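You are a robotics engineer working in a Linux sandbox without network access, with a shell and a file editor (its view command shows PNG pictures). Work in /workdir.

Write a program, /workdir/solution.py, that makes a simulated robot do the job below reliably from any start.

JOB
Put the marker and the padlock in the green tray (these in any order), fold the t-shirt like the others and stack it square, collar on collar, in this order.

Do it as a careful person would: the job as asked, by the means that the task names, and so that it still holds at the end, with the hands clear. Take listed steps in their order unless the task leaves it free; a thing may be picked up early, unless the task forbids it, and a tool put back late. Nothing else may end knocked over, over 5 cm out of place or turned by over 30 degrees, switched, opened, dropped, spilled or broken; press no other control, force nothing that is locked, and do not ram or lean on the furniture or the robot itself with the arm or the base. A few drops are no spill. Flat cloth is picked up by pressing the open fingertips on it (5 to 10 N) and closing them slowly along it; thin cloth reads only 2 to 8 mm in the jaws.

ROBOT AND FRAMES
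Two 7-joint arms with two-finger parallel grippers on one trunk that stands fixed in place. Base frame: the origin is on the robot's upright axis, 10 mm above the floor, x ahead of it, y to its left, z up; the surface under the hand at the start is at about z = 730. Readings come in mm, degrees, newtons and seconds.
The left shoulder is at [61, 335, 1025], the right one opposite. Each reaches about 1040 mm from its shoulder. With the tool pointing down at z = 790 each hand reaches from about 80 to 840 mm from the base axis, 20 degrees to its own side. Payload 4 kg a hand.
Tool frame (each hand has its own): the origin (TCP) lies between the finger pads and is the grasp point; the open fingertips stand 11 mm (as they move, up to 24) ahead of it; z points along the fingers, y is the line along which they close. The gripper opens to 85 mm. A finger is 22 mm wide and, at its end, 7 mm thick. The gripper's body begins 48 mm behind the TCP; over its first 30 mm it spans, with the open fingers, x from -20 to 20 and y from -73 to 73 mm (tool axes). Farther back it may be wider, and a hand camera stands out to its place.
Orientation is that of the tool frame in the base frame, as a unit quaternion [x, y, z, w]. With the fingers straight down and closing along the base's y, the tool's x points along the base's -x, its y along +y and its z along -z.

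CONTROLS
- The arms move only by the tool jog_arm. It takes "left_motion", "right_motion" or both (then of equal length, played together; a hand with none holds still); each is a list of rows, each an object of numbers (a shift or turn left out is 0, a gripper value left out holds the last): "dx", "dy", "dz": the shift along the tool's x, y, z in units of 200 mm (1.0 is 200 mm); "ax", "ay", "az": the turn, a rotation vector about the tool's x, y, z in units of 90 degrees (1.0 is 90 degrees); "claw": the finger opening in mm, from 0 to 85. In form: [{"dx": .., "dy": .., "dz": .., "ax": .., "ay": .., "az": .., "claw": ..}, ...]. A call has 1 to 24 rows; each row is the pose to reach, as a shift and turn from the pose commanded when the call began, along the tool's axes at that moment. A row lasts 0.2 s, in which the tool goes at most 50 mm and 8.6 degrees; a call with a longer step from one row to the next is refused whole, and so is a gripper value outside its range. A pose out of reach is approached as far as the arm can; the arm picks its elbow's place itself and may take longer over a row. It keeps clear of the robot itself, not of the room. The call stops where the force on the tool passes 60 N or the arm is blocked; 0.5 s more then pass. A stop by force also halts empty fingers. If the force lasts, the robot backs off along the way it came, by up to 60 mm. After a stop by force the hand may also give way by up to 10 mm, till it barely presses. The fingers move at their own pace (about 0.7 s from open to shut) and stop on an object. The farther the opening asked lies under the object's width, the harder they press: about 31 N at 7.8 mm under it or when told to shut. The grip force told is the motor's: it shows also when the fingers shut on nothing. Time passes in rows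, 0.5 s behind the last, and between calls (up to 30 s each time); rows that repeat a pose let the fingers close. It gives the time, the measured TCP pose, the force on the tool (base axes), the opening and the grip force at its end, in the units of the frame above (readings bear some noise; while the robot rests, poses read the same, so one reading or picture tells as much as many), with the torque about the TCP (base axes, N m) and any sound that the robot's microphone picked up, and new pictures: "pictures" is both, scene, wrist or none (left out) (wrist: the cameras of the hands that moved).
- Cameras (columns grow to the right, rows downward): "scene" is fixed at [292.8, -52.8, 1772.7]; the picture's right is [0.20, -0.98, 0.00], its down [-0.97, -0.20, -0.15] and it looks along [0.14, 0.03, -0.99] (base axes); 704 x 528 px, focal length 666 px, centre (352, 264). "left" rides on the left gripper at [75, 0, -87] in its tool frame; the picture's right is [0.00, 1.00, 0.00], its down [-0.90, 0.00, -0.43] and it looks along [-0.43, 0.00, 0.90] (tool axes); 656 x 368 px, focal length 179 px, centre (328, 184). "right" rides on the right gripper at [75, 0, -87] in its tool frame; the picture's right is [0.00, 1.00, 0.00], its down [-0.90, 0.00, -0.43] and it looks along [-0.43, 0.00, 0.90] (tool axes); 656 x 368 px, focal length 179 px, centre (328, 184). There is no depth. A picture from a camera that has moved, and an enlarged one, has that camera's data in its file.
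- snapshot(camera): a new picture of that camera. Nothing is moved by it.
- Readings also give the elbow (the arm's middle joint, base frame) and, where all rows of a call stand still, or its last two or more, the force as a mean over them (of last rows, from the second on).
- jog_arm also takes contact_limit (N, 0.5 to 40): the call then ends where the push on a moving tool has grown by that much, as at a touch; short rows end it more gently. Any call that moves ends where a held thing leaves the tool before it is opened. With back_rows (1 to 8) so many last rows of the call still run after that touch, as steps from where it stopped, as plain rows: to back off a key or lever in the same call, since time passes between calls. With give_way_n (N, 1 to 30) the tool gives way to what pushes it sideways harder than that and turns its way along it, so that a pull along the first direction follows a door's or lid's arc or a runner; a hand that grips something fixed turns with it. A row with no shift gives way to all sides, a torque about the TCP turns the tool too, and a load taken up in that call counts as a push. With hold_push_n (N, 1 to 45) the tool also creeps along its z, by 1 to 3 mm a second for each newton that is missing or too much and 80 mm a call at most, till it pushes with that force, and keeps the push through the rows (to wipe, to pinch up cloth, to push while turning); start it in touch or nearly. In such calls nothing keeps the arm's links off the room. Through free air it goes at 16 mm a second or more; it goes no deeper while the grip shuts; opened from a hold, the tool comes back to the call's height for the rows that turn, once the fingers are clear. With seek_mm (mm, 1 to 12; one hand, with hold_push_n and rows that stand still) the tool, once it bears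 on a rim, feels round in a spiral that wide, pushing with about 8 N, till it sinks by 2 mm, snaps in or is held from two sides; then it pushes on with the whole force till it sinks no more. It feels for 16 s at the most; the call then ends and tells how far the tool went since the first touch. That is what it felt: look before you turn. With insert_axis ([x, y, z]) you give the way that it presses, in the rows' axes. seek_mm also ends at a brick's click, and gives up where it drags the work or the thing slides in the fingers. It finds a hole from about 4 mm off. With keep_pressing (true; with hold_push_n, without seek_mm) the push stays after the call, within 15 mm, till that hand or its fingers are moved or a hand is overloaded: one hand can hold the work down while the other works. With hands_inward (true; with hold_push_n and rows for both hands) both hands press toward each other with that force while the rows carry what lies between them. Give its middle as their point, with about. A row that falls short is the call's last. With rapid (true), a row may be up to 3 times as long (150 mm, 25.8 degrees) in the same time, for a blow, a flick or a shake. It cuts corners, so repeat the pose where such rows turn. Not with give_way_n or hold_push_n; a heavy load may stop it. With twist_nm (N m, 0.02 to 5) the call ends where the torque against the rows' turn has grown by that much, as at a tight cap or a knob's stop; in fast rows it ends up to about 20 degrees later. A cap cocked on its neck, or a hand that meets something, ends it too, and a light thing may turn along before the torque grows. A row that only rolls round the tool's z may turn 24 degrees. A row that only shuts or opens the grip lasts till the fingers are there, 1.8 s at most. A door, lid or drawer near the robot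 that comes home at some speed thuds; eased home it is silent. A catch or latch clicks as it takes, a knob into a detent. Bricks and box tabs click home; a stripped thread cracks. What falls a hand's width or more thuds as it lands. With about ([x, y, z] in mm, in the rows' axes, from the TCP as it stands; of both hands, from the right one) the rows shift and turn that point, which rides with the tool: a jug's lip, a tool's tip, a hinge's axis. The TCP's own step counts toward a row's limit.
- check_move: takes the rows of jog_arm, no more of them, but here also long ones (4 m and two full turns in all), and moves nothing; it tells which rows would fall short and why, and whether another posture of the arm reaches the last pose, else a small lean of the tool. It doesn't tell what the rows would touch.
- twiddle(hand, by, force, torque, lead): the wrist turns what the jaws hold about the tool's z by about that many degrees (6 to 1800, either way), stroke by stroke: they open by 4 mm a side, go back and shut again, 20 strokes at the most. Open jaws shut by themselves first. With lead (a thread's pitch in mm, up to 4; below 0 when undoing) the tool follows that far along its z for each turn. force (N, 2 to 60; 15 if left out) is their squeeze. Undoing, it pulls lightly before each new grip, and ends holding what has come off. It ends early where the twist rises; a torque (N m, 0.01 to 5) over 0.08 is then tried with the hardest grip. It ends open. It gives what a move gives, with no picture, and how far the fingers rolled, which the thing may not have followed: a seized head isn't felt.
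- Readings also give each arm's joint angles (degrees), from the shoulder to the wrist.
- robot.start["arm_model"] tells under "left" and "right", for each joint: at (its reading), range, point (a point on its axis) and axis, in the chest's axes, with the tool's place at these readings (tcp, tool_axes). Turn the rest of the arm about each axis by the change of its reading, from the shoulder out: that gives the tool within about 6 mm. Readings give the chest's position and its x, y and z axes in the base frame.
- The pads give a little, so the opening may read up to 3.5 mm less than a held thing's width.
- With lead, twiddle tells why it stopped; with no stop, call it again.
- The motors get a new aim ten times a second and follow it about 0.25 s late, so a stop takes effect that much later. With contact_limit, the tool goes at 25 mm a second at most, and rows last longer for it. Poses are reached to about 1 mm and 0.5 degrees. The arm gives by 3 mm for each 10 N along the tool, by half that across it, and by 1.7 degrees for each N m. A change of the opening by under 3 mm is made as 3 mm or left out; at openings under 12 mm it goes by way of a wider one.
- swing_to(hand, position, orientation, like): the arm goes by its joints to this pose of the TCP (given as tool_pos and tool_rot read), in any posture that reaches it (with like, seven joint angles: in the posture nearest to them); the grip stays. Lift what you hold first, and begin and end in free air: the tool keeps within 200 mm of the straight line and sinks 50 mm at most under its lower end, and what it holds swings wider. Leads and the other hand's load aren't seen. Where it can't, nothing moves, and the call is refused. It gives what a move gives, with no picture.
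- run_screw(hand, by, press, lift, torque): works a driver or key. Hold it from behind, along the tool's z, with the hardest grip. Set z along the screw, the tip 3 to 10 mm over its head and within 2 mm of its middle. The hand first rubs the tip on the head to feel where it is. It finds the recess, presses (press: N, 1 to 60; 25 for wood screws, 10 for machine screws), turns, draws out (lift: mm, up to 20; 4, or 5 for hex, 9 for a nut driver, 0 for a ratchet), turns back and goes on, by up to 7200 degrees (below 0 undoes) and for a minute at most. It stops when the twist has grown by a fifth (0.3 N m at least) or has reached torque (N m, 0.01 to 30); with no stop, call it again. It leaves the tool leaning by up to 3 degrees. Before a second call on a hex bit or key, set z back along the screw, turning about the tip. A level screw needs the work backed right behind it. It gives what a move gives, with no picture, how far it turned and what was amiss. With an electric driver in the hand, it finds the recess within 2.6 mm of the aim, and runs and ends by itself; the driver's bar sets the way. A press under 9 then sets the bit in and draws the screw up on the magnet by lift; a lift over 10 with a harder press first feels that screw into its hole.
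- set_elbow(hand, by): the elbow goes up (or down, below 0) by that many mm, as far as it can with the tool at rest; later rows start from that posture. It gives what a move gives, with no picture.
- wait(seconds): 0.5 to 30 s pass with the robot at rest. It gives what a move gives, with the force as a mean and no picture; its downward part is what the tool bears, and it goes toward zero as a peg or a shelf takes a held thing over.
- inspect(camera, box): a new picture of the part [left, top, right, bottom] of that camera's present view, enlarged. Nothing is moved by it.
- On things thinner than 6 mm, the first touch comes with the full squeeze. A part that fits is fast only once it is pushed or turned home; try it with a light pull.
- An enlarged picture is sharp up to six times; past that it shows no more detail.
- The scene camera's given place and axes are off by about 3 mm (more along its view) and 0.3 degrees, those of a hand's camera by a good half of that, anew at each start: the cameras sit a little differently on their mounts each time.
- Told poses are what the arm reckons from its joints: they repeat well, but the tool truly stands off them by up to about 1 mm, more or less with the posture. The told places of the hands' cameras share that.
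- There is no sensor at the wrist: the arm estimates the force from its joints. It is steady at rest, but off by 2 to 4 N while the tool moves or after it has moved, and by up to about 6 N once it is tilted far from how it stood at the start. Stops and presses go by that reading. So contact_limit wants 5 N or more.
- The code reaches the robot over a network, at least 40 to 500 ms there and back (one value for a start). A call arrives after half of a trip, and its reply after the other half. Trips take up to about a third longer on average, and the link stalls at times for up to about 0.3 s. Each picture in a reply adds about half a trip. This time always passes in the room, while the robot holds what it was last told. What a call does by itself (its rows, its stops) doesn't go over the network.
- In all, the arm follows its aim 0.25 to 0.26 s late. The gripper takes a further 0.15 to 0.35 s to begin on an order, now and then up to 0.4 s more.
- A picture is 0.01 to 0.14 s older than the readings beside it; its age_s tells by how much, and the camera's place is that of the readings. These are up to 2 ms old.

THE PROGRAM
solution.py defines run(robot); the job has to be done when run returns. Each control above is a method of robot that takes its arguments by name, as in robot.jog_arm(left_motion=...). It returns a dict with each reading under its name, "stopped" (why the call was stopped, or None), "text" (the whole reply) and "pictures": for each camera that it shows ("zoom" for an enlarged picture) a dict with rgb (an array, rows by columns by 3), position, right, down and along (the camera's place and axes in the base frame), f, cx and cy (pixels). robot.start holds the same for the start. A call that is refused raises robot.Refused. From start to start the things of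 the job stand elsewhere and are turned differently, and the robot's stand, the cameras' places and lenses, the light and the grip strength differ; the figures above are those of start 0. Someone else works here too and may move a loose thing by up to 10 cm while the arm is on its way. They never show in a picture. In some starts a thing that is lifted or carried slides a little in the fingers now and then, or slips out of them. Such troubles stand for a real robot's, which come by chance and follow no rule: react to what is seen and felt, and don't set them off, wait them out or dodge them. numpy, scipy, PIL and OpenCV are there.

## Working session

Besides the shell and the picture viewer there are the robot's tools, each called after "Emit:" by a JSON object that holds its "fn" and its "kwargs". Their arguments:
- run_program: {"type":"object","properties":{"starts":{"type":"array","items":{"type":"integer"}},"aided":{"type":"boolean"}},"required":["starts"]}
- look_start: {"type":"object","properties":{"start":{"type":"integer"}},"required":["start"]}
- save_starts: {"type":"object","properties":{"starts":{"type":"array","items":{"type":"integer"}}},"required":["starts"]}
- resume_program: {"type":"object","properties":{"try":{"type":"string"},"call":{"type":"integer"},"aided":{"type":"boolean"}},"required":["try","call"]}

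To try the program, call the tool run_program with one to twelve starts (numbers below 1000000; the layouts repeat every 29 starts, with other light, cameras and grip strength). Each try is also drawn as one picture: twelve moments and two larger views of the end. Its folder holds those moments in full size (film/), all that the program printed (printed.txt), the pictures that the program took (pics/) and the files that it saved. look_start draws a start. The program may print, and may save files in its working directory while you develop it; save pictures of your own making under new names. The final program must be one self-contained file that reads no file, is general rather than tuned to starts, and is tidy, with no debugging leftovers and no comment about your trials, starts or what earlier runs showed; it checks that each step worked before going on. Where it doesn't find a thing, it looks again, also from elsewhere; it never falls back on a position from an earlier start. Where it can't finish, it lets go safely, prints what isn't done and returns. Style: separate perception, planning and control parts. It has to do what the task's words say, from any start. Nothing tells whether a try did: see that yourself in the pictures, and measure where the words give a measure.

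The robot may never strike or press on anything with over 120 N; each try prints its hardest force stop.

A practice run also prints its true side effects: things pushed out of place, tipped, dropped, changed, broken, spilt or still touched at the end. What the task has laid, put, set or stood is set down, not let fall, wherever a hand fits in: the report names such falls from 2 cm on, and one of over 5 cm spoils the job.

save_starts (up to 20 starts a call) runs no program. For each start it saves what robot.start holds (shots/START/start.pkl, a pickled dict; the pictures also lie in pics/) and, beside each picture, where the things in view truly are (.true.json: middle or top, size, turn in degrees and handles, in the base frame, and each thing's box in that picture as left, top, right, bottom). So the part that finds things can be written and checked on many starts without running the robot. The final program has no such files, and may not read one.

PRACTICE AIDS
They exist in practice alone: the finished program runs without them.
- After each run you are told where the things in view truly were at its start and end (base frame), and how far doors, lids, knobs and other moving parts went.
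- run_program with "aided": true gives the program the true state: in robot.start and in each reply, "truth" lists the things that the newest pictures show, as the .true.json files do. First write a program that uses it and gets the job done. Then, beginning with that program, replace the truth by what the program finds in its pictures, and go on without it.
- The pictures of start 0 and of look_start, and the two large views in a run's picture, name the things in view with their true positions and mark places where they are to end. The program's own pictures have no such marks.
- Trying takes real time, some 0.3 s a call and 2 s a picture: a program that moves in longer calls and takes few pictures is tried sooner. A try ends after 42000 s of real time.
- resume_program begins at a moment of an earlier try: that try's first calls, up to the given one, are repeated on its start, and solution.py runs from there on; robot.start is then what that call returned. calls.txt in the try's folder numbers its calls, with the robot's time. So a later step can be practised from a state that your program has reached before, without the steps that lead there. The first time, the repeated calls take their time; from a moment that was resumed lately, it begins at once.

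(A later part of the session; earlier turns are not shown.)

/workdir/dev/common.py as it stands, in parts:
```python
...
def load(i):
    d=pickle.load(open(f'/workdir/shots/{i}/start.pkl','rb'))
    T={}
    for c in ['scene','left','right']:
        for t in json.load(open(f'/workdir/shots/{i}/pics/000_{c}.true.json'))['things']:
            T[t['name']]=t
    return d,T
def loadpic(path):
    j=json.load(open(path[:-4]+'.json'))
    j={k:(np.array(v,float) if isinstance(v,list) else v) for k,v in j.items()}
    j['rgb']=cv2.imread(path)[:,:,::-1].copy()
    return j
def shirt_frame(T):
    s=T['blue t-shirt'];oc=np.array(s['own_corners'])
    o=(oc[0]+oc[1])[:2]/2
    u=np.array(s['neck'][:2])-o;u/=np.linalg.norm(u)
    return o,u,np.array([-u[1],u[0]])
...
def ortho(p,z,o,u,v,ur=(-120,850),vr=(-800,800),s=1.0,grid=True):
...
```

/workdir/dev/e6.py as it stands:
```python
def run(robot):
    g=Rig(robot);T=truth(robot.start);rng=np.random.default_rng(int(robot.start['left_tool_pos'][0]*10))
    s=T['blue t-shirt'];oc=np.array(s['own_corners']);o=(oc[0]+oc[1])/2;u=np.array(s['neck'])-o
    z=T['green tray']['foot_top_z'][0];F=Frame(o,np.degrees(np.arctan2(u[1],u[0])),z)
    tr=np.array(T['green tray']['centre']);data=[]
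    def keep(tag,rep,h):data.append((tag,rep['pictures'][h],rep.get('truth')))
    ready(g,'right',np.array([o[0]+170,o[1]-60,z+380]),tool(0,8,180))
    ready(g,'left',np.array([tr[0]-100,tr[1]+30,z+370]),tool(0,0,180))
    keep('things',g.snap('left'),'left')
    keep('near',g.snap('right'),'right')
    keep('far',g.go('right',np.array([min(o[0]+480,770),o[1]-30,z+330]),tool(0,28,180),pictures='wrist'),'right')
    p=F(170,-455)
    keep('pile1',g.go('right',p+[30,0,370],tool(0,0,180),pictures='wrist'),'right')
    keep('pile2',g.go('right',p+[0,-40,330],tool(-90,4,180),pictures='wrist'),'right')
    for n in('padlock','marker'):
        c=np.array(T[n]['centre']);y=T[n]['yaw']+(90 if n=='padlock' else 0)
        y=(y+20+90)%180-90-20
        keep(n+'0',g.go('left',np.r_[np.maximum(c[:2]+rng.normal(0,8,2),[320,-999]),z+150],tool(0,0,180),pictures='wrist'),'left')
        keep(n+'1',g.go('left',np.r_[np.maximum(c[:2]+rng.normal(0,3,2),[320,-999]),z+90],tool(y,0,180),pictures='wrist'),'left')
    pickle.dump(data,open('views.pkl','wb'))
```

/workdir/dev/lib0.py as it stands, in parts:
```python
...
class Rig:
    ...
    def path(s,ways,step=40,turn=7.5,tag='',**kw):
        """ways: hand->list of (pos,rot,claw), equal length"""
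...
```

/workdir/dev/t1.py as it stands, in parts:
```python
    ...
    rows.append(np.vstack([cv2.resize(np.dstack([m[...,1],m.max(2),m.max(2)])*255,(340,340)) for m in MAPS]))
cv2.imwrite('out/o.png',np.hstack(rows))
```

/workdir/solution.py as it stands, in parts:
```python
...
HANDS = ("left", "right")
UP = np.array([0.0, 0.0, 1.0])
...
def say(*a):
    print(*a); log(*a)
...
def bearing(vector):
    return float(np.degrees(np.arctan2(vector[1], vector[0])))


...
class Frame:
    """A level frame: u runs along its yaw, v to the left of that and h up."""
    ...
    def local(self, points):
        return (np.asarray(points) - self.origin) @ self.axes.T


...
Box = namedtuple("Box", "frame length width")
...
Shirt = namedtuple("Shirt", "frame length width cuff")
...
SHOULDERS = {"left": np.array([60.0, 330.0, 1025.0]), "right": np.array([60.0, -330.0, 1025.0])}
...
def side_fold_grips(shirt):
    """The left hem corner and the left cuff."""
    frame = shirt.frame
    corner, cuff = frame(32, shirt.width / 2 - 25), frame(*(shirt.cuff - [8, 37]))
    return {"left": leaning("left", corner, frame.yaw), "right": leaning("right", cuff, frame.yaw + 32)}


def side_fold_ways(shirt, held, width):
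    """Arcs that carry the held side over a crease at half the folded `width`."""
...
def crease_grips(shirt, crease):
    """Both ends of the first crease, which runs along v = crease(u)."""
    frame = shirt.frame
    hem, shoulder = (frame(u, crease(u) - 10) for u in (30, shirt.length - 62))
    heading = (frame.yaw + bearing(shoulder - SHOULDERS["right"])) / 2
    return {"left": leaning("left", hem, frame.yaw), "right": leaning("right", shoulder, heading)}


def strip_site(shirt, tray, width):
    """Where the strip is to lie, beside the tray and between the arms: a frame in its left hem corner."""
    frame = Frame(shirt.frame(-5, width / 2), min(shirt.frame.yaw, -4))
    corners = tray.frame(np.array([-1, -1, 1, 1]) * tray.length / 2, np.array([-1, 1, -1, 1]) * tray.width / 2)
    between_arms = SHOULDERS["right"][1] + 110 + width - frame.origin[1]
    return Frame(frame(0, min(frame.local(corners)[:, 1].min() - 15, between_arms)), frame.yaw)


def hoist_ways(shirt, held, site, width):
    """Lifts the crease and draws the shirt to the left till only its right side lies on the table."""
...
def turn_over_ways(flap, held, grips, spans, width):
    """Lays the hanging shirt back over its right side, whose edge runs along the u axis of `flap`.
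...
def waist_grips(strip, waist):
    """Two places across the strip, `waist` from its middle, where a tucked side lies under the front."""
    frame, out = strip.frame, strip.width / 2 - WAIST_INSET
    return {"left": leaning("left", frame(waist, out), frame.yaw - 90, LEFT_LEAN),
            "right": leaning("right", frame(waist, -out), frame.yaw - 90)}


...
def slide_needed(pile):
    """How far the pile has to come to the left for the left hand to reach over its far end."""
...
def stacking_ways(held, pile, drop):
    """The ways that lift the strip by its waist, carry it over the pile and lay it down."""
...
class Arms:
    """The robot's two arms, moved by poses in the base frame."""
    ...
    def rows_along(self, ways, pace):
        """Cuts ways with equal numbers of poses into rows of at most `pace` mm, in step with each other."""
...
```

View /workdir/out/m.png

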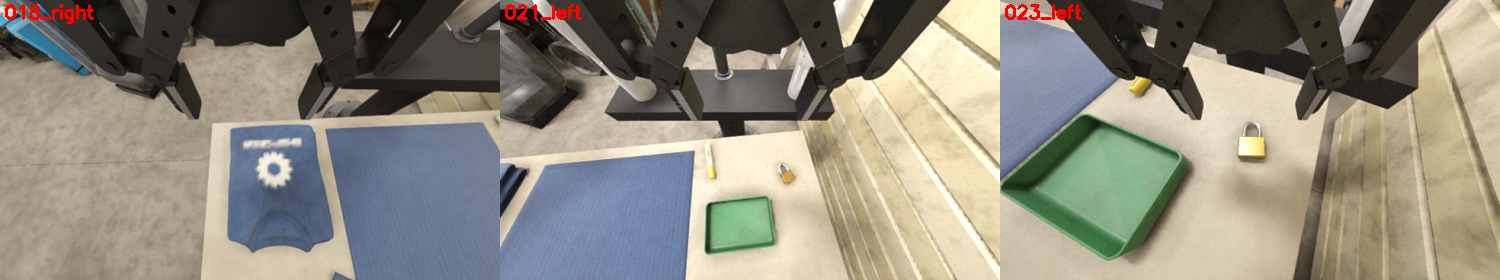

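```bash
cd /workdir; cat dev/src/*.py > solution.py; cat > dev/dry.py <<'E'
import sys;sys.path[:0]=['dev','.']
from common import load,shirt_frame
from solution import *
def ln(p):return np.degrees(np.arccos(-p.rotation.apply(UP)[2]))
def info(w):
    a=Arms.__new__(Arms);a.pose=lambda h:w[h][0]
    n=len(a.rows_along({h:x[1:] for h,x in w.items()},48)['left'])+1
    return '%2d:'%n+'/'.join('%4.0f,%2.0f'%(max(np.linalg.norm(p.tip-SHOULDERS[h]) for p in w[h]),ln(w[h][-1])) for h in HANDS)
L=[]
for s in range(29):
    d,T=load(s);o,u,v=shirt_frame(T);z=T['green tray']['foot_top_z'][0];F=Frame([*o,z],bearing(u))
    sh=Shirt(F,703,498,np.array([531,379.]));tray=Box(Frame(F(232,390),F.yaw-90),180,120);pile=Box(Frame(F(168,-440,35),F.yaw+1),353,276);W=282
    g=side_fold_grips(sh);w1=side_fold_ways(sh,g,W)
    cr=np.polynomial.Polynomial([141,0]);g2=crease_grips(sh,cr);site=strip_site(sh,tray,W)
    w2=hoist_ways(sh,g2,site,W);w3=turn_over_ways(Frame(site(0,-108),site.yaw),{h:w2[h][-1] for h in HANDS},{h:g2[h].rotation for h in HANDS},dict(left=390,right=390),W)
    strip=Box(Frame(site(351,-141),site.yaw),703,W);sl=slide_needed(pile);pile=pile._replace(frame=Frame(pile.frame(0,sl),pile.frame.yaw))
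    g3=waist_grips(strip,-14);a,b,c=stacking_ways(g3,pile,335)
    L.append((o[1],f"{s:2d} g1 {ln(g['right']):2.0f} {info(w1)} g2 {ln(g2['right']):2.0f} {info(w2)} {info(w3)} site{F.local(site.origin)[:2]} sl {sl:3.0f} gap {pile.frame.local(site(350,-W))[1]-138:3.0f} g3 {ln(g3['left']):2.0f} {ln(g3['right']):2.0f} {info(a)} {info(b)} {info(c)}"))
for _,l in sorted(L):print(l)
E
python dev/dry.py
```

```text
 2 g1 31 18: 717,14/ 908,19 g2 44 14: 653, 0/ 987,62 13: 746, 4/ 964,60 site[ 24. 310.] sl 185 gap  87 g3 22  0 16: 793,34/ 671, 9 18:1032,81/ 774,30 20:1026,29/ 764,34
 3 g1 27 18: 699, 6/ 887,10 g2 35 14: 640, 0/ 959,55 13: 750, 6/ 936,50 site[ -5. 285.] sl 195 gap 107 g3 22  0 16: 798,35/ 643, 5 18:1032,81/ 694,20 20:1025,22/ 683,34
 0 g1 29 18: 683, 7/ 903,13 g2 39 14: 621, 0/ 973,58 13: 726, 3/ 949,55 site[  4. 295.] sl 150 gap 142 g3 22  0 16: 770,30/ 656, 5 18:1035,82/ 729,24 20:1027,26/ 718,34
 1 g1 24 18: 660, 4/ 874, 6 g2 31 14: 598, 0/ 942,52 13: 710, 4/ 917,48 site[ -2. 288.] sl 120 gap 178 g3 22  0 16: 741,27/ 624,nan 18:1034,82/ 699,20 20:1027,27/ 689,34
25 g1 41 18: 675, 3/ 950,20 g2 50 14: 619, 0/1026,74 13: 722, 1/1002,62 site[ -5. 285.] sl 175 gap 127 g3 22  0 16: 800,37/ 694,15 18:1033,82/ 727,24 20:1024,22/ 716,34
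 4 g1 30 18: 637, 1/ 905,10 g2 37 14: 577, 0/ 976,60 13: 684, 0/ 950,53 site[ -1. 290.] sl 105 gap 192 g3 22  0 16: 736,29/ 644, 6 18:1033,82/ 712,23 20:1025,26/ 702,34
22 g1 29 18: 634,nan/ 901, 8 g2 35 14: 574,nan/ 971,58 13: 684,nan/ 945,51 site[ -5. 285.] sl 100 gap 202 g3 22  0 16: 736,28/ 641, 5 18:1033,81/ 698,20 20:1025,25/ 688,34
26 g1 31 18: 626, 3/ 911,12 g2 39 14: 563, 0/ 970,58 13: 669,nan/ 943,57 site[ 16. 293.] sl  70 gap 194 g3 22  0 16: 721,26/ 640, 3 18:1033,81/ 744,26 20:1027,30/ 734,34
11 g1 31 18: 624, 0/ 911,10 g2 37 14: 563, 0/ 973,58 13: 671, 0/ 945,54 site[  5. 288.] sl  70 gap 213 g3 22  0 16: 725,26/ 643, 3 18:1036,82/ 721,23 20:1029,28/ 711,34
19 g1 30 18: 606, 1/ 907,10 g2 37 14: 543, 0/ 956,55 13: 663,nan/ 929,56 site[ 14. 276.] sl  45 gap 203 g3 22  0 16: 709,25/ 626, 1 18:1033,81/ 738,26 20:1026,31/ 728,34
12 g1 38 18: 620, 2/ 942,17 g2 46 14: 559, 0/ 991,63 13: 678,nan/ 964,63 site[ 13. 270.] sl  65 gap 177 g3 22  0 16: 740,28/ 660, 6 18:1035,82/ 758,28 20:1028,29/ 748,34
 8 g1 41 18: 628, 0/ 953,16 g2 46 14: 575, 0/1015,70 13: 687, 0/ 988,60 site[ -5. 266.] sl 100 gap 183 g3 22  0 16: 775,33/ 678,11 18:1034,82/ 705,21 20:1026,22/ 694,34
18 g1 36 18: 613, 0/ 934,12 g2 41 14: 558, 0/ 992,63 13: 678, 0/ 965,56 site[ -5. 263.] sl  70 gap 209 g3 22  0 16: 748,29/ 659, 7 18:1035,82/ 700,20 20:1027,24/ 690,34
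15 g1 29 18: 586, 0/ 902, 5 g2 33 14: 525, 0/ 942,52 13: 659, 0/ 914,52 site[  3. 256.] sl  20 gap 229 g3 22  0 16: 698,23/ 614,nan 18:1032,81/ 707,21 20:1026,30/ 697,34
 9 g1 25 18: 566, 0/ 882, 0 g2 28 14: 505, 0/ 919,47 13: 649, 0/ 890,48 site[  0. 247.] sl   0 gap 247 g3 22  0 16: 676,22/ 589,nan 18:1029,79/ 684,19 20:1022,30/ 674,34
16 g1 39 18: 592, 1/ 948,18 g2 47 14: 531, 0/ 982,61 13: 670,nan/ 950,65 site[ 15. 245.] sl  30 gap 172 g3 22  0 16: 726,27/ 645, 5 18:1034,82/ 771,30 20:1027,31/ 761,34
 6 g1 41 18: 591, 0/ 953,18 g2 48 14: 531, 0/ 984,62 13: 672, 0/ 957,65 site[ 10. 240.] sl  35 gap 173 g3 22  0 16: 731,28/ 650, 6 18:1033,81/ 761,29 20:1026,29/ 750,34
 5 g1 34 18: 580,nan/ 926,10 g2 38 14: 521, 0/ 959,55 13: 664,nan/ 931,56 site[  3. 239.] sl  15 gap 215 g3 22  0 16: 711,25/ 629, 1 18:1034,81/ 719,23 20:1027,29/ 709,34
28 g1 40 18: 588, 0/ 946,14 g2 44 14: 533, 0/ 992,64 13: 673, 0/ 965,59 site[ -3. 237.] sl  45 gap 203 g3 22  0 16: 735,29/ 655, 9 18:1033,82/ 715,23 20:1026,25/ 705,34
13 g1 35 18: 559,nan/ 929, 7 g2 36 14: 504,nan/ 955,54 13: 664,nan/ 927,53 site[ -5. 212.] sl   0 gap 229 g3 22  0 16: 711,24/ 626, 0 18:1025,78/ 680,17 20:1018,25/ 670,34
21 g1 28 18: 538, 0/ 896, 0 g2 28 14: 479, 0/ 910,45 13: 648, 0/ 881,49 site[ -2. 212.] sl   0 gap 213 g3 22  0 16: 671,22/ 584,nan 18: 995,69/ 657,15 20: 988,24/ 647,34
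17 g1 36 18: 522,nan/ 930, 7 g2 37 14: 465, 0/ 936,51 13: 649,nan/ 906,55 site[ -2. 187.] sl   0 gap 183 g3 22  0 16: 684,23/ 598,nan 18: 992,69/ 676,18 20: 985,22/ 666,34
14 g1 33 18: 514, 0/ 916, 4 g2 33 14: 456, 0/ 920,48 13: 644, 0/ 888,53 site[ -2. 186.] sl   0 gap 182 g3 22  0 16: 670,22/ 583,nan 18: 980,66/ 660,16 20: 973,22/ 649,34
23 g1 47 18: 545, 0/ 976,19 g2 52 14: 489, 0/ 994,61 13: 666, 0/ 946,68 site[  1. 185.] sl   0 gap 158 g3 22  0 16: 721,27/ 639, 5 18:1016,75/ 743,27 20:1009,25/ 733,34
27 g1 36 18: 512, 0/ 928, 4 g2 35 14: 457, 0/ 930,50 13: 649, 0/ 902,53 site[ -5. 172.] sl   0 gap 185 g3 22  0 16: 682,23/ 597,nan 18: 979,66/ 646,15 20: 972,22/ 635,34
24 g1 45 18: 544, 0/ 969,12 g2 44 14: 493, 0/ 973,58 13: 672, 0/ 945,59 site[ -5. 172.] sl   0 gap 189 g3 22  0 16: 732,27/ 643, 3 18:1007,72/ 674,16 20:1000,22/ 664,34
20 g1 36 18: 509, 0/ 932, 4 g2 34 14: 455, 0/ 929,48 13: 652, 0/ 892,53 site[ -4. 164.] sl   0 gap 171 g3 22  0 16: 680,22/ 594,nan 18: 965,62/ 639,15 20: 958,22/ 628,34
 7 g1 54 18: 539,nan/ 999,23 g2 60 14: 484, 0/1014,64 13: 672,nan/ 957,75 site[ -2. 164.] sl   0 gap 137 g3 22  0 16: 730,28/ 650, 6 18:1008,73/ 747,27 20:1000,23/ 736,34
10 g1 53 18: 536, 0/ 995,20 g2 55 14: 483, 0/1004,61 13: 673, 0/ 952,70 site[ -3. 159.] sl   0 gap 145 g3 22  0 16: 730,26/ 649, 4 18: 999,70/ 720,22 20: 992,22/ 709,34/workdir/dev/dry.py:4: RuntimeWarning: invalid value encountered in arccos
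  def ln(p):return np.degrees(np.arccos(-p.rotation.apply(UP)[2]))
```

```bash
cd /workdir; cat > dev/build.py <<'E'
import sys,glob;sys.path[:0]=['dev']
from common import load
src=''.join(open(f).read() for f in sorted(glob.glob('dev/src/*.py')))
var=eval(sys.argv[1]) if len(sys.argv)>1 else {}
if var:
    tab={}
    for ks,v in var.items():
        for k in ks:tab.setdefault(tuple(load(k)[0]['left_tool_pos']),{}).update(v)
    src+=f'''
_run=run
def run(robot):
    V={tab!r}
    v=V[min(V,key=lambda k:np.linalg.norm(np.subtract(k,robot.start["left_tool_pos"])))];say(v);globals().update(v)
    _run(robot)
'''
open('solution.py','w').write(src)
E
python dev/build.py "{(2,7,18,21):dict(WAIST_OPENING=60,WAIST_PUSH=18),(3,10,12,20):dict(WAIST_OPENING=76,WAIST_PUSH=10),(25,9,24,1):dict(WAIST_OPENING=64,WAIST_PUSH=10)}"; python -c "import solution"
```

```text
(no output)
```

Emit:
{"fn": "run_program", "kwargs": {"starts": [2,7,18,21,3,10,12,20,25,9,24,1], "aided": true}}

```text
start 2: the program ran to its end; ended at 151 s after 83 calls; force stops 0; side effects: wj pile was pushed out of place; picture: runs/013_start2/film.png
truly, at the start (base frame, mm): marker middle [364.0, -14.0, 743.0], turned 15.0 degrees; finds top [543.0, 91.0, 738.0], turned -84.0 degrees; padlock middle [404.0, 234.0, 742.0], turned 116.0 degrees; blue t-shirt middle [717.0, -283.0, 736.0], its own corners (two of the hem, then the upper outer ends) [[377.0, -568.0, 736.0], [326.0, -73.0, 736.0], [861.0, 96.0, 735.0], [935.0, -625.0, 735.0]], the middle of its top edge [1028.0, -251.0, 735.0], 100% lying open; green tray middle [543.0, 91.0, 749.0], turned -84.0 degrees
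truly, at the end (base frame, mm): marker middle [518.0, 98.0, 747.0], turned -85.0 degrees; finds top [543.0, 91.0, 738.0], turned -84.0 degrees; padlock middle [560.0, 57.0, 746.0], turned 6.0 degrees; blue t-shirt middle [719.0, -181.0, 742.0], its own corners (two of the hem, then the upper outer ends) [[366.0, -130.0, 736.0], [355.0, -219.0, 735.0], [889.0, -142.0, 742.0], [889.0, -286.0, 735.0]], the middle of its top edge [1014.0, -241.0, 735.0], 53% lying open; folded blue t-shirt middle [553.0, -554.0, 763.0], turned -86.0 degrees; folded blue t-shirt middle [571.0, -565.0, 743.0], turned -88.0 degrees; green tray middle [543.0, 91.0, 749.0], turned -84.0 degrees
{'WAIST_OPENING': 60, 'WAIST_PUSH': 18}
pile [ 566. -737.  770.] 5.5 352 276
table 731.5 shirt [ 353. -323.  732.] 5.9 703 500 [529. 378.]
Trying again: the jaws read 0.0 mm, which is not the padlock.
shirt [ 353. -323.  732.] 5.8 705 496 [528. 381.]
pinch [1.9, 3.2] [np.float64(4.5), np.float64(8.5)]
want 141 crease 145 140
pinch [2.6, 3.2] [np.float64(6.5), np.float64(13.5)]
flap edge -117 -88
strip 687 x 271 hem -12 -283 shoulder -32 -303
slide 190.0
Not done: a move was stopped (stopped in row 4 (right hand): the held thing left the tool; the commanded pose is now the measured one).

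start 7: the program ran to its end; ended at 158 s after 75 calls; force stops 0; side effects: none; picture: runs/013_start7/film.png
truly, at the start (base frame, mm): marker middle [364.0, 250.0, 750.0], turned 7.0 degrees; finds top [531.0, 302.0, 745.0], turned -86.0 degrees; padlock middle [400.0, 337.0, 749.0], turned 138.0 degrees; blue t-shirt middle [691.0, -78.0, 743.0], its own corners (two of the hem, then the upper outer ends) [[341.0, -350.0, 743.0], [308.0, 146.0, 743.0], [849.0, 295.0, 742.0], [897.0, -427.0, 742.0]], the middle of its top edge [1004.0, -57.0, 742.0], 100% lying open; green tray middle [531.0, 302.0, 756.0], turned -86.0 degrees
truly, at the end (base frame, mm): marker middle [506.0, 312.0, 754.0], turned -86.0 degrees; finds top [531.0, 302.0, 745.0], turned -86.0 degrees; padlock middle [546.0, 272.0, 753.0], turned 4.0 degrees; blue t-shirt middle [738.0, -192.0, 748.0], its own corners (two of the hem, then the upper outer ends) [[404.0, -165.0, 742.0], [362.0, -185.0, 746.0], [894.0, -236.0, 746.0], [924.0, -306.0, 742.0]], the middle of its top edge [1021.0, -275.0, 742.0], 53% lying open; folded blue t-shirt middle [517.0, -520.0, 770.0], turned -87.0 degrees; folded blue t-shirt middle [534.0, -516.0, 750.0], turned -89.0 degrees
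{'WAIST_OPENING': 60, 'WAIST_PUSH': 18}
pile [ 515. -520.  772.] 2.5 353 277
table 739.5 shirt [ 324. -102.  740.] 3.6 702 497 [527. 379.]
shirt [ 325. -102.  740.] 4.0 700 495 [528. 374.]
pinch [0.0, 3.7] [np.float64(3.5), np.float64(12.5)]
want 141 crease 221 125
pinch [1.2, 3.9] [np.float64(3.5), np.float64(13.5)]
flap edge -165 -214
strip 683 x 275 hem -18 -281 shoulder -121 -402
slide 0.0
pile [ 515. -520.  772.] 2.5 353 277
Not done: the left hand cannot reach the cloth.

start 18: the program ran to its end; ended at 110 s after 58 calls; force stops 0; side effects: none; picture: runs/013_start18/film.png
truly, at the start (base frame, mm): marker middle [376.0, 141.0, 745.0], turned -8.0 degrees; finds top [575.0, 166.0, 739.0], turned -95.0 degrees; padlock middle [433.0, 232.0, 743.0], turned 7.0 degrees; blue t-shirt middle [673.0, -235.0, 737.0], its own corners (two of the hem, then the upper outer ends) [[285.0, -448.0, 737.0], [331.0, 47.0, 737.0], [888.0, 109.0, 737.0], [821.0, -612.0, 736.0]], the middle of its top edge [985.0, -264.0, 737.0], 100% lying open; green tray middle [575.0, 166.0, 750.0], turned -95.0 degrees
truly, at the end (base frame, mm): marker middle [551.0, 178.0, 749.0], turned -95.0 degrees; finds top [575.0, 166.0, 739.0], turned -95.0 degrees; padlock middle [582.0, 129.0, 747.0], turned -6.0 degrees; blue t-shirt middle [668.0, -244.0, 739.0], its own corners (two of the hem, then the upper outer ends) [[285.0, -448.0, 737.0], [321.0, -99.0, 751.0], [844.0, 95.0, 736.0], [823.0, -611.0, 736.0]], the middle of its top edge [982.0, -260.0, 737.0], 93% lying open; green tray middle [575.0, 166.0, 750.0], turned -95.0 degrees
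{'WAIST_OPENING': 60, 'WAIST_PUSH': 18}
pile [ 430. -668.  772.] -4.6 353 276
table 735.5 shirt [ 306. -200.  736.] -5.3 701 498 [530. 378.]
shirt [ 305. -199.  736.] -5.3 703 494 [532. 379.]
pinch [4.0, 0.0] [np.float64(1.5), np.float64(8.5)]
want 141 crease 123 278
Not done: the left hand fell 112 mm short of its aim.

start 21: the program ran to its end; ended at 169 s after 78 calls; force stops 0; side effects: wj tee is still touched; picture: runs/013_start21/film.png
truly, at the start (base frame, mm): marker middle [278.0, 177.0, 741.0], turned 10.0 degrees; finds top [469.0, 234.0, 736.0], turned -91.0 degrees; padlock middle [280.0, 377.0, 740.0], turned 170.0 degrees; blue t-shirt middle [595.0, -159.0, 734.0], its own corners (two of the hem, then the upper outer ends) [[221.0, -399.0, 733.0], [233.0, 99.0, 733.0], [785.0, 199.0, 733.0], [768.0, -525.0, 733.0]], the middle of its top edge [908.0, -166.0, 733.0], 100% lying open; green tray middle [469.0, 234.0, 747.0], turned -91.0 degrees
truly, at the end (base frame, mm): marker middle [446.0, 249.0, 745.0], turned -91.0 degrees; padlock middle [483.0, 205.0, 744.0], turned -2.0 degrees; blue t-shirt middle [593.0, -127.0, 975.0], its own corners (two of the hem, then the upper outer ends) [[585.0, -65.0, 804.0], [570.0, -226.0, 806.0], [616.0, -117.0, 905.0], [575.0, -130.0, 886.0]], the middle of its top edge [614.0, -135.0, 797.0], 7% lying open
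{'WAIST_OPENING': 60, 'WAIST_PUSH': 18}
pile [ 379. -587.  766.] -0.7 351 276
table 732.5 shirt [ 226. -150.  732.] -1.4 702 497 [534. 378.]
shirt [ 229. -148.  732.] -1.5 696 495 [525. 378.]
pinch [4.3, 3.2] [np.float64(1.5), np.float64(6.5)]
want 141 crease 141 144
pinch [3.6, 3.6] [np.float64(3.5), np.float64(6.5)]
flap edge -96 -95
strip 689 x 282 hem -8 -300 shoulder -29 -300
slide 0.0
pile [ 380. -587.  766.] -0.7 354 276
pinch [8.6, 6.8] [np.float64(6.5), np.float64(3.5)]
Not done: the left hand fell 16 mm short of its aim.

start 3: the program ran to its end; ended at 160 s after 81 calls; force stops 0; side effects: wj pile was pushed out of place; wj tee is still touched; picture: runs/013_start3/film.png
truly, at the start (base frame, mm): marker middle [382.0, 4.0, 751.0], turned 7.0 degrees; finds top [581.0, 47.0, 745.0], turned -97.0 degrees; padlock middle [512.0, 231.0, 749.0], turned 52.0 degrees; blue t-shirt middle [668.0, -356.0, 743.0], its own corners (two of the hem, then the upper outer ends) [[273.0, -559.0, 743.0], [333.0, -65.0, 743.0], [892.0, -19.0, 743.0], [805.0, -738.0, 742.0]], the middle of its top edge [978.0, -394.0, 743.0], 100% lying open; green tray middle [581.0, 47.0, 756.0], turned -97.0 degrees
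truly, at the end (base frame, mm): marker middle [558.0, 62.0, 755.0], turned -97.0 degrees; finds top [581.0, 47.0, 745.0], turned -97.0 degrees; padlock middle [591.0, 12.0, 753.0], turned -8.0 degrees; blue t-shirt middle [690.0, -235.0, 983.0], its own corners (two of the hem, then the upper outer ends) [[684.0, -166.0, 794.0], [669.0, -335.0, 820.0], [715.0, -249.0, 917.0], [702.0, -241.0, 872.0]], the middle of its top edge [713.0, -246.0, 815.0], 8% lying open
{'WAIST_OPENING': 76, 'WAIST_PUSH': 10}
pile [ 415. -762.  776.] -6.7 353 276
table 738.5 shirt [ 303. -312.  738.] -7.0 703 501 [529. 379.]
shirt [ 304. -311.  738.] -7.0 703 496 [531. 381.]
pinch [4.4, 4.8] [np.float64(4.5), np.float64(8.5)]
want 141 crease 151 152
pinch [3.6, 3.1] [np.float64(6.5), np.float64(12.5)]
flap edge -104 -105
strip 700 x 283 hem -21 -305 shoulder -22 -303
slide 190.0
pile [ 434. -569.  776.] -4.1 351 272
pinch [12.4, 14.1] [np.float64(10.5), np.float64(7.5)]
Not done: the left hand fell 13 mm short of its aim.

start 10: the program ran to its end; ended at 59 s after 26 calls; force stops 0; side effects: wj padlock was dropped, not set down; padlock was let fall 10 cm into its place; picture: runs/013_start10/film.png
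truly, at the start (base frame, mm): marker middle [359.0, 257.0, 742.0], turned 29.0 degrees; finds top [536.0, 299.0, 736.0], turned -89.0 degrees; padlock middle [346.0, 422.0, 740.0], turned -177.0 degrees; blue t-shirt middle [680.0, -88.0, 734.0], its own corners (two of the hem, then the upper outer ends) [[319.0, -345.0, 734.0], [308.0, 152.0, 734.0], [854.0, 278.0, 734.0], [871.0, -446.0, 734.0]], the middle of its top edge [993.0, -81.0, 734.0], 100% lying open; green tray middle [536.0, 299.0, 747.0], turned -89.0 degrees
truly, at the end (base frame, mm): marker middle [359.0, 257.0, 742.0], turned 29.0 degrees; finds top [532.0, 299.0, 736.0], turned -89.0 degrees; padlock middle [510.0, 283.0, 744.0], turned -28.0 degrees; blue t-shirt middle [680.0, -88.0, 734.0], its own corners (two of the hem, then the upper outer ends) [[319.0, -345.0, 734.0], [308.0, 152.0, 734.0], [854.0, 278.0, 734.0], [871.0, -446.0, 734.0]], the middle of its top edge [993.0, -81.0, 734.0], 100% lying open; green tray middle [532.0, 299.0, 747.0], turned -89.0 degrees; folded blue t-shirt middle [488.0, -527.0, 762.0], turned -87.0 degrees; folded blue t-shirt middle [505.0, -521.0, 741.0], turned -90.0 degrees
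{'WAIST_OPENING': 76, 'WAIST_PUSH': 10}
pile [ 489. -527.  768.] 1.8 350 275
table 732.5 shirt [313. -98. 732.] 1.4 702 497 [528. 377.]
Trying again: the left hand fell 59 mm short of its aim.
Not done: the left hand fell 247 mm short of its aim.

start 12: the program ran to its end; ended at 120 s after 62 calls; force stops 0; side effects: none; picture: runs/013_start12/film.png
truly, at the start (base frame, mm): marker middle [387.0, 86.0, 741.0], turned -10.0 degrees; finds top [530.0, 196.0, 736.0], turned -86.0 degrees; padlock middle [394.0, 204.0, 740.0], turned 47.0 degrees; blue t-shirt middle [692.0, -183.0, 734.0], its own corners (two of the hem, then the upper outer ends) [[342.0, -457.0, 734.0], [308.0, 40.0, 734.0], [849.0, 190.0, 733.0], [898.0, -532.0, 733.0]], the middle of its top edge [1004.0, -162.0, 734.0], 100% lying open; green tray middle [530.0, 196.0, 747.0], turned -86.0 degrees
truly, at the end (base frame, mm): marker middle [506.0, 207.0, 745.0], turned -87.0 degrees; finds top [530.0, 196.0, 736.0], turned -86.0 degrees; padlock middle [545.0, 167.0, 744.0], turned 4.0 degrees; blue t-shirt middle [687.0, -194.0, 735.0], its own corners (two of the hem, then the upper outer ends) [[342.0, -457.0, 734.0], [320.0, -109.0, 747.0], [808.0, 169.0, 733.0], [899.0, -531.0, 733.0]], the middle of its top edge [1001.0, -159.0, 734.0], 93% lying open; green tray middle [530.0, 196.0, 747.0], turned -86.0 degrees
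{'WAIST_OPENING': 76, 'WAIST_PUSH': 10}
pile [ 519. -628.  766.] 4.4 353 276
table 733.5 shirt [ 326. -208.  734.] 4.0 699 495 [529. 376.]
shirt [ 327. -207.  734.] 3.8 698 493 [525. 379.]
pinch [5.2, 0.0] [np.float64(0.5), np.float64(6.5)]
want 141 crease 122 278
Not done: the left hand fell 205 mm short of its aim.

start 20: the program ran to its end; ended at 125 s after 60 calls; force stops 0; side effects: wj tee is still touched; picture: runs/013_start20/film.png
truly, at the start (base frame, mm): marker middle [336.0, 228.0, 740.0], turned -22.0 degrees; finds top [488.0, 278.0, 735.0], turned -92.0 degrees; padlock middle [347.0, 387.0, 739.0], turned -110.0 degrees; blue t-shirt middle [607.0, -117.0, 733.0], its own corners (two of the hem, then the upper outer ends) [[230.0, -351.0, 732.0], [250.0, 146.0, 732.0], [804.0, 237.0, 732.0], [774.0, -487.0, 732.0]], the middle of its top edge [920.0, -130.0, 732.0], 100% lying open; green tray middle [488.0, 278.0, 746.0], turned -92.0 degrees
truly, at the end (base frame, mm): marker middle [464.0, 290.0, 744.0], turned -92.0 degrees; finds top [488.0, 278.0, 735.0], turned -92.0 degrees; padlock middle [499.0, 244.0, 743.0], turned 178.0 degrees; blue t-shirt middle [615.0, 47.0, 859.0], its own corners (two of the hem, then the upper outer ends) [[241.0, -36.0, 732.0], [253.0, 87.0, 960.0], [792.0, 50.0, 812.0], [778.0, -191.0, 732.0]], the middle of its top edge [931.0, 63.0, 882.0], 39% lying open; green tray middle [488.0, 278.0, 746.0], turned -92.0 degrees
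{'WAIST_OPENING': 76, 'WAIST_PUSH': 10}
pile [ 388. -547.  764.] -1.7 353 277
table 730.5 shirt [ 241. -101.  730.] -2.5 701 497 [528. 379.]
shirt [242. -99. 730.] -2.5 702 493 [528. 378.]
pinch [3.9, 3.9] [np.float64(2.5), np.float64(8.5)]
want 141 crease 145 134
pinch [3.5, 3.1] [np.float64(4.5), np.float64(9.5)]
Not done: the right hand fell 14 mm short of its aim.

start 25: the program ran to its end; ended at 189 s after 96 calls; force stops 0; side effects: none; picture: runs/013_start25/film.png
truly, at the start (base frame, mm): marker middle [520.0, 277.0, 757.0], turned 140.0 degrees; finds top [624.0, 110.0, 752.0], turned -95.0 degrees; padlock middle [477.0, 64.0, 756.0], turned -129.0 degrees; blue t-shirt middle [722.0, -291.0, 750.0], its own corners (two of the hem, then the upper outer ends) [[333.0, -504.0, 749.0], [380.0, -9.0, 749.0], [937.0, 52.0, 749.0], [869.0, -669.0, 749.0]], the middle of its top edge [1034.0, -321.0, 749.0], 100% lying open; green tray middle [624.0, 110.0, 763.0], turned -95.0 degrees
truly, at the end (base frame, mm): marker middle [600.0, 123.0, 761.0], turned 85.0 degrees; finds top [624.0, 110.0, 752.0], turned -95.0 degrees; padlock middle [635.0, 73.0, 760.0], turned 175.0 degrees; blue t-shirt middle [486.0, -707.0, 796.0], its own corners (two of the hem, then the upper outer ends) [[662.0, -647.0, 795.0], [642.0, -835.0, 794.0], [570.0, -718.0, 796.0], [600.0, -690.0, 792.0]], the middle of its top edge [653.0, -736.0, 795.0], 31% lying open; folded blue t-shirt middle [485.0, -703.0, 777.0], turned -93.0 degrees; folded blue t-shirt middle [500.0, -705.0, 757.0], turned -95.0 degrees; green tray middle [624.0, 110.0, 763.0], turned -95.0 degrees
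{'WAIST_OPENING': 64, 'WAIST_PUSH': 10}
pile [ 480. -704.  788.] -4.8 352 277
table 748.5 shirt [ 356. -257.  748.] -5.6 703 500 [530. 378.]
shirt [ 357. -256.  748.] -5.4 702 494 [528. 379.]
pinch [4.8, 4.0] [np.float64(1.5), np.float64(7.5)]
want 141 crease 142 137
pinch [3.6, 2.8] [np.float64(3.5), np.float64(12.5)]
flap edge -85 -86
strip 694 x 282 hem -2 -286 shoulder -21 -302
slide 165.0
pile [ 491. -536.  786.] -2.3 353 272
pinch [8.0, 10.4] [np.float64(8.5), np.float64(3.5)]
stacked [ 9. -2.  8.] -1.2 363 320

start 9: the program ran to its end; ended at 212 s after 99 calls; force stops 0; side effects: none; picture: runs/013_start9/film.png
truly, at the start (base frame, mm): marker middle [336.0, 145.0, 747.0], turned -19.0 degrees; finds top [475.0, 200.0, 741.0], turned -91.0 degrees; padlock middle [356.0, 383.0, 745.0], turned 61.0 degrees; blue t-shirt middle [602.0, -193.0, 740.0], its own corners (two of the hem, then the upper outer ends) [[229.0, -434.0, 739.0], [240.0, 64.0, 739.0], [792.0, 165.0, 739.0], [776.0, -559.0, 739.0]], the middle of its top edge [915.0, -200.0, 739.0], 100% lying open; green tray middle [475.0, 200.0, 752.0], turned -91.0 degrees
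truly, at the end (base frame, mm): marker middle [452.0, 208.0, 751.0], turned -92.0 degrees; padlock middle [488.0, 163.0, 749.0], turned 0.0 degrees; blue t-shirt middle [365.0, -629.0, 789.0], its own corners (two of the hem, then the upper outer ends) [[507.0, -548.0, 778.0], [519.0, -725.0, 781.0], [442.0, -655.0, 786.0], [471.0, -624.0, 794.0]], the middle of its top edge [537.0, -620.0, 775.0], 30% lying open; folded blue t-shirt middle [352.0, -635.0, 767.0], turned -87.0 degrees; green tray middle [475.0, 200.0, 752.0], turned -91.0 degrees; folded blue t-shirt middle [367.0, -626.0, 747.0], turned -90.0 degrees
{'WAIST_OPENING': 64, 'WAIST_PUSH': 10}
pile [ 392. -638.  768.] 0.6 354 277
table 733.5 shirt [ 230. -186.  734.] -1.2 705 499 [534. 379.]
Trying again: the marker is no longer where it was.
shirt [ 231. -184.  734.] -1.2 702 500 [530. 376.]
pinch [4.4, 3.6] [np.float64(6.5), np.float64(10.5)]
want 142 crease 147 128
pinch [2.9, 3.6] [np.float64(8.5), np.float64(11.5)]
flap edge -104 -102
strip 697 x 288 hem -9 -299 shoulder -43 -329
slide 0.0
pile [ 392. -638.  766.] 0.7 355 278
pinch [7.5, 7.5] [np.float64(11.5), np.float64(8.5)]
stacked [-31.   7.   8.] 3.9 372 307

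start 24: the program ran to its end; ended at 131 s after 75 calls; force stops 0; side effects: none; picture: runs/013_start24/film.png
truly, at the start (base frame, mm): marker middle [443.0, 327.0, 740.0], turned -138.0 degrees; finds top [562.0, 257.0, 734.0], turned -95.0 degrees; padlock middle [343.0, 341.0, 738.0], turned -38.0 degrees; blue t-shirt middle [661.0, -143.0, 733.0], its own corners (two of the hem, then the upper outer ends) [[273.0, -358.0, 732.0], [318.0, 138.0, 732.0], [875.0, 201.0, 732.0], [810.0, -520.0, 732.0]], the middle of its top edge [973.0, -172.0, 732.0], 100% lying open; green tray middle [562.0, 257.0, 745.0], turned -95.0 degrees
truly, at the end (base frame, mm): marker middle [542.0, 272.0, 744.0], turned 84.0 degrees; finds top [562.0, 257.0, 734.0], turned -95.0 degrees; padlock middle [575.0, 224.0, 742.0], turned 175.0 degrees; blue t-shirt middle [715.0, -206.0, 737.0], its own corners (two of the hem, then the upper outer ends) [[397.0, -146.0, 732.0], [307.0, -252.0, 733.0], [860.0, -241.0, 740.0], [927.0, -288.0, 732.0]], the middle of its top edge [990.0, -317.0, 732.0], 58% lying open; folded blue t-shirt middle [421.0, -557.0, 760.0], turned -94.0 degrees; folded blue t-shirt middle [439.0, -554.0, 740.0], turned -97.0 degrees
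{'WAIST_OPENING': 64, 'WAIST_PUSH': 10}
pile [ 421. -557.  768.] -5.0 352 277
table 729.5 shirt [ 296. -110.  730.] -5.2 702 500 [533. 379.]
shirt [ 298. -107.  730.] -5.5 701 498 [526. 381.]
pinch [0.0, 3.5] [np.float64(3.5), np.float64(10.5)]
want 141 crease 220 123
pinch [3.2, 6.4] [np.float64(3.5), np.float64(11.5)]
flap edge -179 -171
strip 691 x 304 hem -16 -313 shoulder -111 -428
slide 0.0
pile [ 420. -557.  766.] -4.9 353 278
Not done: the left hand cannot reach the cloth.

start 1: the program ran to its end; ended at 191 s after 96 calls; force stops 0; side effects: none; picture: runs/013_start1/film.png
truly, at the start (base frame, mm): marker middle [473.0, 297.0, 743.0], turned -158.0 degrees; finds top [528.0, 100.0, 737.0], turned -93.0 degrees; padlock middle [325.0, 147.0, 741.0], turned -35.0 degrees; blue t-shirt middle [643.0, -297.0, 736.0], its own corners (two of the hem, then the upper outer ends) [[264.0, -526.0, 735.0], [289.0, -30.0, 735.0], [843.0, 56.0, 735.0], [807.0, -667.0, 735.0]], the middle of its top edge [956.0, -312.0, 735.0], 100% lying open; green tray middle [528.0, 100.0, 748.0], turned -93.0 degrees
truly, at the end (base frame, mm): marker middle [506.0, 112.0, 747.0], turned 87.0 degrees; finds top [528.0, 100.0, 737.0], turned -93.0 degrees; padlock middle [539.0, 64.0, 745.0], turned 177.0 degrees; blue t-shirt middle [405.0, -711.0, 785.0], its own corners (two of the hem, then the upper outer ends) [[573.0, -651.0, 777.0], [555.0, -846.0, 774.0], [495.0, -737.0, 787.0], [491.0, -700.0, 777.0]], the middle of its top edge [576.0, -712.0, 774.0], 30% lying open; green tray middle [528.0, 100.0, 748.0], turned -93.0 degrees; folded blue t-shirt middle [405.0, -710.0, 763.0], turned -92.0 degrees; folded blue t-shirt middle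 [421.0, -713.0, 742.0], turned -94.0 degrees
{'WAIST_OPENING': 64, 'WAIST_PUSH': 10}
pile [ 416. -712.  770.] -3.2 352 276
table 733.5 shirt [ 276. -277.  734.] -2.9 701 496 [531. 377.]
shirt [ 277. -277.  734.] -2.9 700 495 [527. 380.]
pinch [4.1, 4.3] [np.float64(1.5), np.float64(4.5)]
want 141 crease 144 143
pinch [3.2, 3.2] [np.float64(2.5), np.float64(7.5)]
flap edge -93 -93
strip 692 x 279 hem -6 -291 shoulder -24 -296
slide 110.0
pile [ 419. -597.  768.] -0.9 353 273
pinch [6.7, 6.7] [np.float64(5.5), np.float64(3.5)]
stacked [-0.  1.  8.] 0.2 365 307
```

```bash
cd /workdir; cat > dev/fin.py <<'E'
import sys,glob,re;sys.path.insert(0,'dev')
from common import *
ims=[]
for run in sorted(sum([glob.glob(f'runs/{a}*') for a in sys.argv[1:]],[])):
    try:B=pickle.load(open(run+'/boxes.pkl','rb'))
    except: continue
    o,y,L,W=B[2];y=np.radians(y);u=np.array([np.cos(y),np.sin(y)]);v=np.array([-u[1],u[0]])
    f=sorted(glob.glob(run+'/pics/*right.png'))[-1]
    im=ortho(loadpic(f),o[2]+8,o,u,v,(-230,230),(-195,195),1,False)
    cv2.rectangle(im,(195-138,230-177),(195+138,230+177),(255,0,0),1);cv2.putText(im,run[5:],(4,14),0,.5,(255,0,0),1);ims.append(im)
n=4
while len(ims)%n and len(ims)>n:ims.append(ims[0]*0)
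cv2.imwrite('out/o.png',np.vstack([np.hstack(ims[i:i+n]) for i in range(0,len(ims),n)])[...,::-1])
E
python dev/fin.py 013; grep -v "taken\|look\|    ! stopped" runs/013_start1/log.txt | sed -n '/fold_left/,$p' | cut -c1-250 | sed 's/ q\[[^]]*\]//g; s/  */ /g'
```

```text
48 move<view<view_length<fold_left_side 14 t=89.9 wall 88 l[ 420. -165. 1073.] F[-0. -1. 1.] w85.3 r[ 740. -245. 1072.] F[-2. 0. -2.] w85.3
shirt [ 277. -277. 734.] -2.9 700 495 [527. 380.]
51 move<pinch<take_cloth<fold_left_side 11 t=93.8 wall 114 l[320. -58. 743.] F[-0. -4. -1.] w40.3 r[814. 40. 748.] F[ 0. 1. -1.] w40.0
52 pinch<take_cloth<fold_left_side 10 t=96.3 wall 191 l[320. -77. 735.] F[-1. -4. 7.] w4.1 r[831. 31. 738.] F[-2. 3. 7.] w4.3
pinch [4.1, 4.3] [np.float64(1.5), np.float64(4.5)]
53 move<fold_left_side 18 t=101.3 wall 363 l[ 314. -190. 744.] F[-1. -3. 1.] w4.1 r[ 812. -326. 744.] F[-1. 0. 1.] w4.1
54 move<fold_left_side 9 t=105.0 wall 456 l[ 312. -230. 833.] F[-2. -2. -1.] w45.2 r[ 810. -367. 832.] F[-1. 1. -2.] w44.4
55 move<view<view_length<fold_left_side 7 t=107.7 wall 459 l[ 423. -167. 1072.] F[ 0. -3. -2.] w85.3 r[ 741. -245. 1074.] F[-2. 1. -2.] w85.3
want 141 crease 144 143
 TRUE [ 1. -248. 2.] [ 4. 65. 30.] [552. -51. 10.] [ 550. -360. 2.] neck [679. 3. 2.] top 35.5 {'lies_open': 0.79}
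58 move<pinch<take_cloth<turn_over 10 t=111.3 wall 487 l[ 315. -145. 743.] F[ 1. -3. -1.] w40.3 r[ 919. -176. 747.] F[ 0. 2. -1.] w40.0
59 pinch<take_cloth<turn_over 10 t=113.9 wall 570 l[ 315. -164. 736.] F[-0. -1. 9.] w3.2 r[ 930. -191. 741.] F[-3. 2. 6.] w3.2
pinch [3.2, 3.2] [np.float64(2.5), np.float64(7.5)]
60 move<turn_over 14 t=118.0 wall 704 l[ 326. 67. 1017.] F[-1. -4. -3.] w3.2 r[ 940. 25. 1016.] F[-2. 2. -2.] w3.2
flap edge -93 -93
 TRUE [ 4. -94. 2.] [ 9. 23. 224.] [553. 31. 90.] [ 551. -211. 0.] neck [683. 45. 154.] top 298.5 {'lies_open': 0.39}
63 move<turn_over 13 t=121.4 wall 829 l[ 301. -261. 748.] F[-1. -2. -2.] w3.2 r[ 917. -319. 753.] F[-1. 2. -3.] w2.9
 TRUE [ 11. -118. 2.] [ 7. -236. 2.] [ 554. -105. 10.] [ 551. -244. 0.] neck [ 684. -168. 2.] top 29.5 {'lies_open': 0.54}
66 move<turn_over 9 t=124.1 wall 907 l[ 299. -301. 839.] F[-1. -3. -0.] w25.2 r[ 915. -359. 843.] F[ 0. 3. -3.] w24.9
67 move<view<view_length<turn_over 8 t=127.1 wall 909 l[ 423. -101. 1073.] F[-2. -4. -1.] w85.3 r[ 739. -188. 1072.] F[-1. 1. -0.] w84.7
strip 692 x 279 hem -6 -291 shoulder -24 -296
 TRUE [-345. 30. -4.] [-347. -87. -4.] [198. 53. 5.] [195. -85. -5.] neck [327. -7. -4.] top 17.5 {'lies_open': 0.54}
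slide 110.0
72 move<slide_pile<stack 21 t=132.5 wall 915 r[ 415. -894. 741.] F[-1. 2. -0.] w64.7
73 move<slide_pile<stack 12 t=136.2 wall 920 r[ 422. -752. 737.] F[-2. -0. -2.] w64.7
74 move<slide_pile<stack 4 t=137.5 wall 922 r[ 420. -773. 869.] F[-1. 1. -2.] w64.7
75 move<view<view_pile<measure_pile<stack 12 t=140.5 wall 924 r[ 399. -490. 1079.] F[-2. 0. -2.] w85.3
77 move<view<view_pile<measure_pile<stack 4 t=142.0 wall 925 r[ 390. -652. 1080.] F[-2. 2. -1.] w85.3
pile [ 419. -597. 768.] -0.9 353 273
79 move<pinch<take_cloth<stack 15 t=146.6 wall 937 l[629. -71. 753.] F[-1. -3. 0.] w64.4 r[ 608. -260. 744.] F[-2. 1. -2.] w64.4
80 pinch<take_cloth<stack 13 t=149.8 wall 1029 l[659. -87. 739.] F[-5. -2. 12.] w6.7 r[ 640. -262. 737.] F[-3. 1. 9.] w6.7
pinch [6.7, 6.7] [np.float64(5.5), np.float64(3.5)]
81 move<stack 16 t=153.5 wall 1155 l[ 659. -86. 1124.] F[-1. -2. -1.] w6.7 r[ 640. -263. 1125.] F[-2. 0. -2.] w6.7
 TRUE [222. 508. 33.] [210. 310. 53.] [246. 402. 127.] [239. 419. 103.] neck [253. 417. 39.] top 388.5 {'lies_open': 0.08}
82 move<stack 18 t=158.7 wall 1283 l[ 636. -511. 1109.] F[-5. -2. 0.] w6.4 r[ 635. -688. 1108.] F[-1. 2. -1.] w6.7
 TRUE [216. 34. 21.] [ 219. -117. 35.] [236. -22. 109.] [220. 1. 93.] neck [271. -0. 33.] top 369.5 {'lies_open': 0.08}
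83 move<stack 20 t=163.4 wall 1407 l[ 276. -508. 787.] F[-1. -2. 3.] w6.4 r[ 272. -684. 782.] F[1. 1. 2.] w6.7
 TRUE [156. 66. 11.] [ 146. -129. 7.] [ 84. -25. 20.] [81. 14. 10.] neck [167. 2. 7.] top 44.5 {'lies_open': 0.29}
84 move<stack 9 t=167.9 wall 1529 l[ 235. -506. 874.] F[-4. -5. -2.] w28.4 r[ 232. -684. 871.] F[ 0. 1. -2.] w27.5
85 move<stack 13 t=171.2 wall 1534 l[400. 1. 992.] F[-1. -4. -1.] w84.7
86 move<view<view_pile<stack 12 t=174.9 wall 1537 r[ 390. -487. 1077.] F[-1. 1. -0.] w84.7
88 move<view<view_pile<stack 4 t=177.1 wall 1539 r[ 389. -646. 1078.] F[-2. 1. -1.] w84.7
stacked [-0. 1. 8.] 0.2 365 307
 TRUE [156. 67. 11.] [ 146. -128. 7.] [ 82. -23. 20.] [77. 15. 10.] neck [161. 5. 7.] top 42.5 {'lies_open': 0.3}
90 move<slide_pile<stack 15 t=180.9 wall 1552 r[ 428. -416. 739.] F[-1. 1. -1.] w64.1
91 move<slide_pile<stack 12 t=183.8 wall 1619 r[ 427. -557. 738.] F[-1. 5. 0.] w64.1
92 move<slide_pile<stack 4 t=185.2 wall 1644 r[ 428. -537. 868.] F[-1. 0. -1.] w64.1
93 move<view<view_pile<stack 12 t=188.9 wall 1647 r[ 389. -596. 1078.] F[-1. -0. -2.] w84.7
95 move<view<view_pile<stack 4 t=190.4 wall 1649 r[ 387. -757. 1077.] F[-2. 1. -1.] w84.7
```

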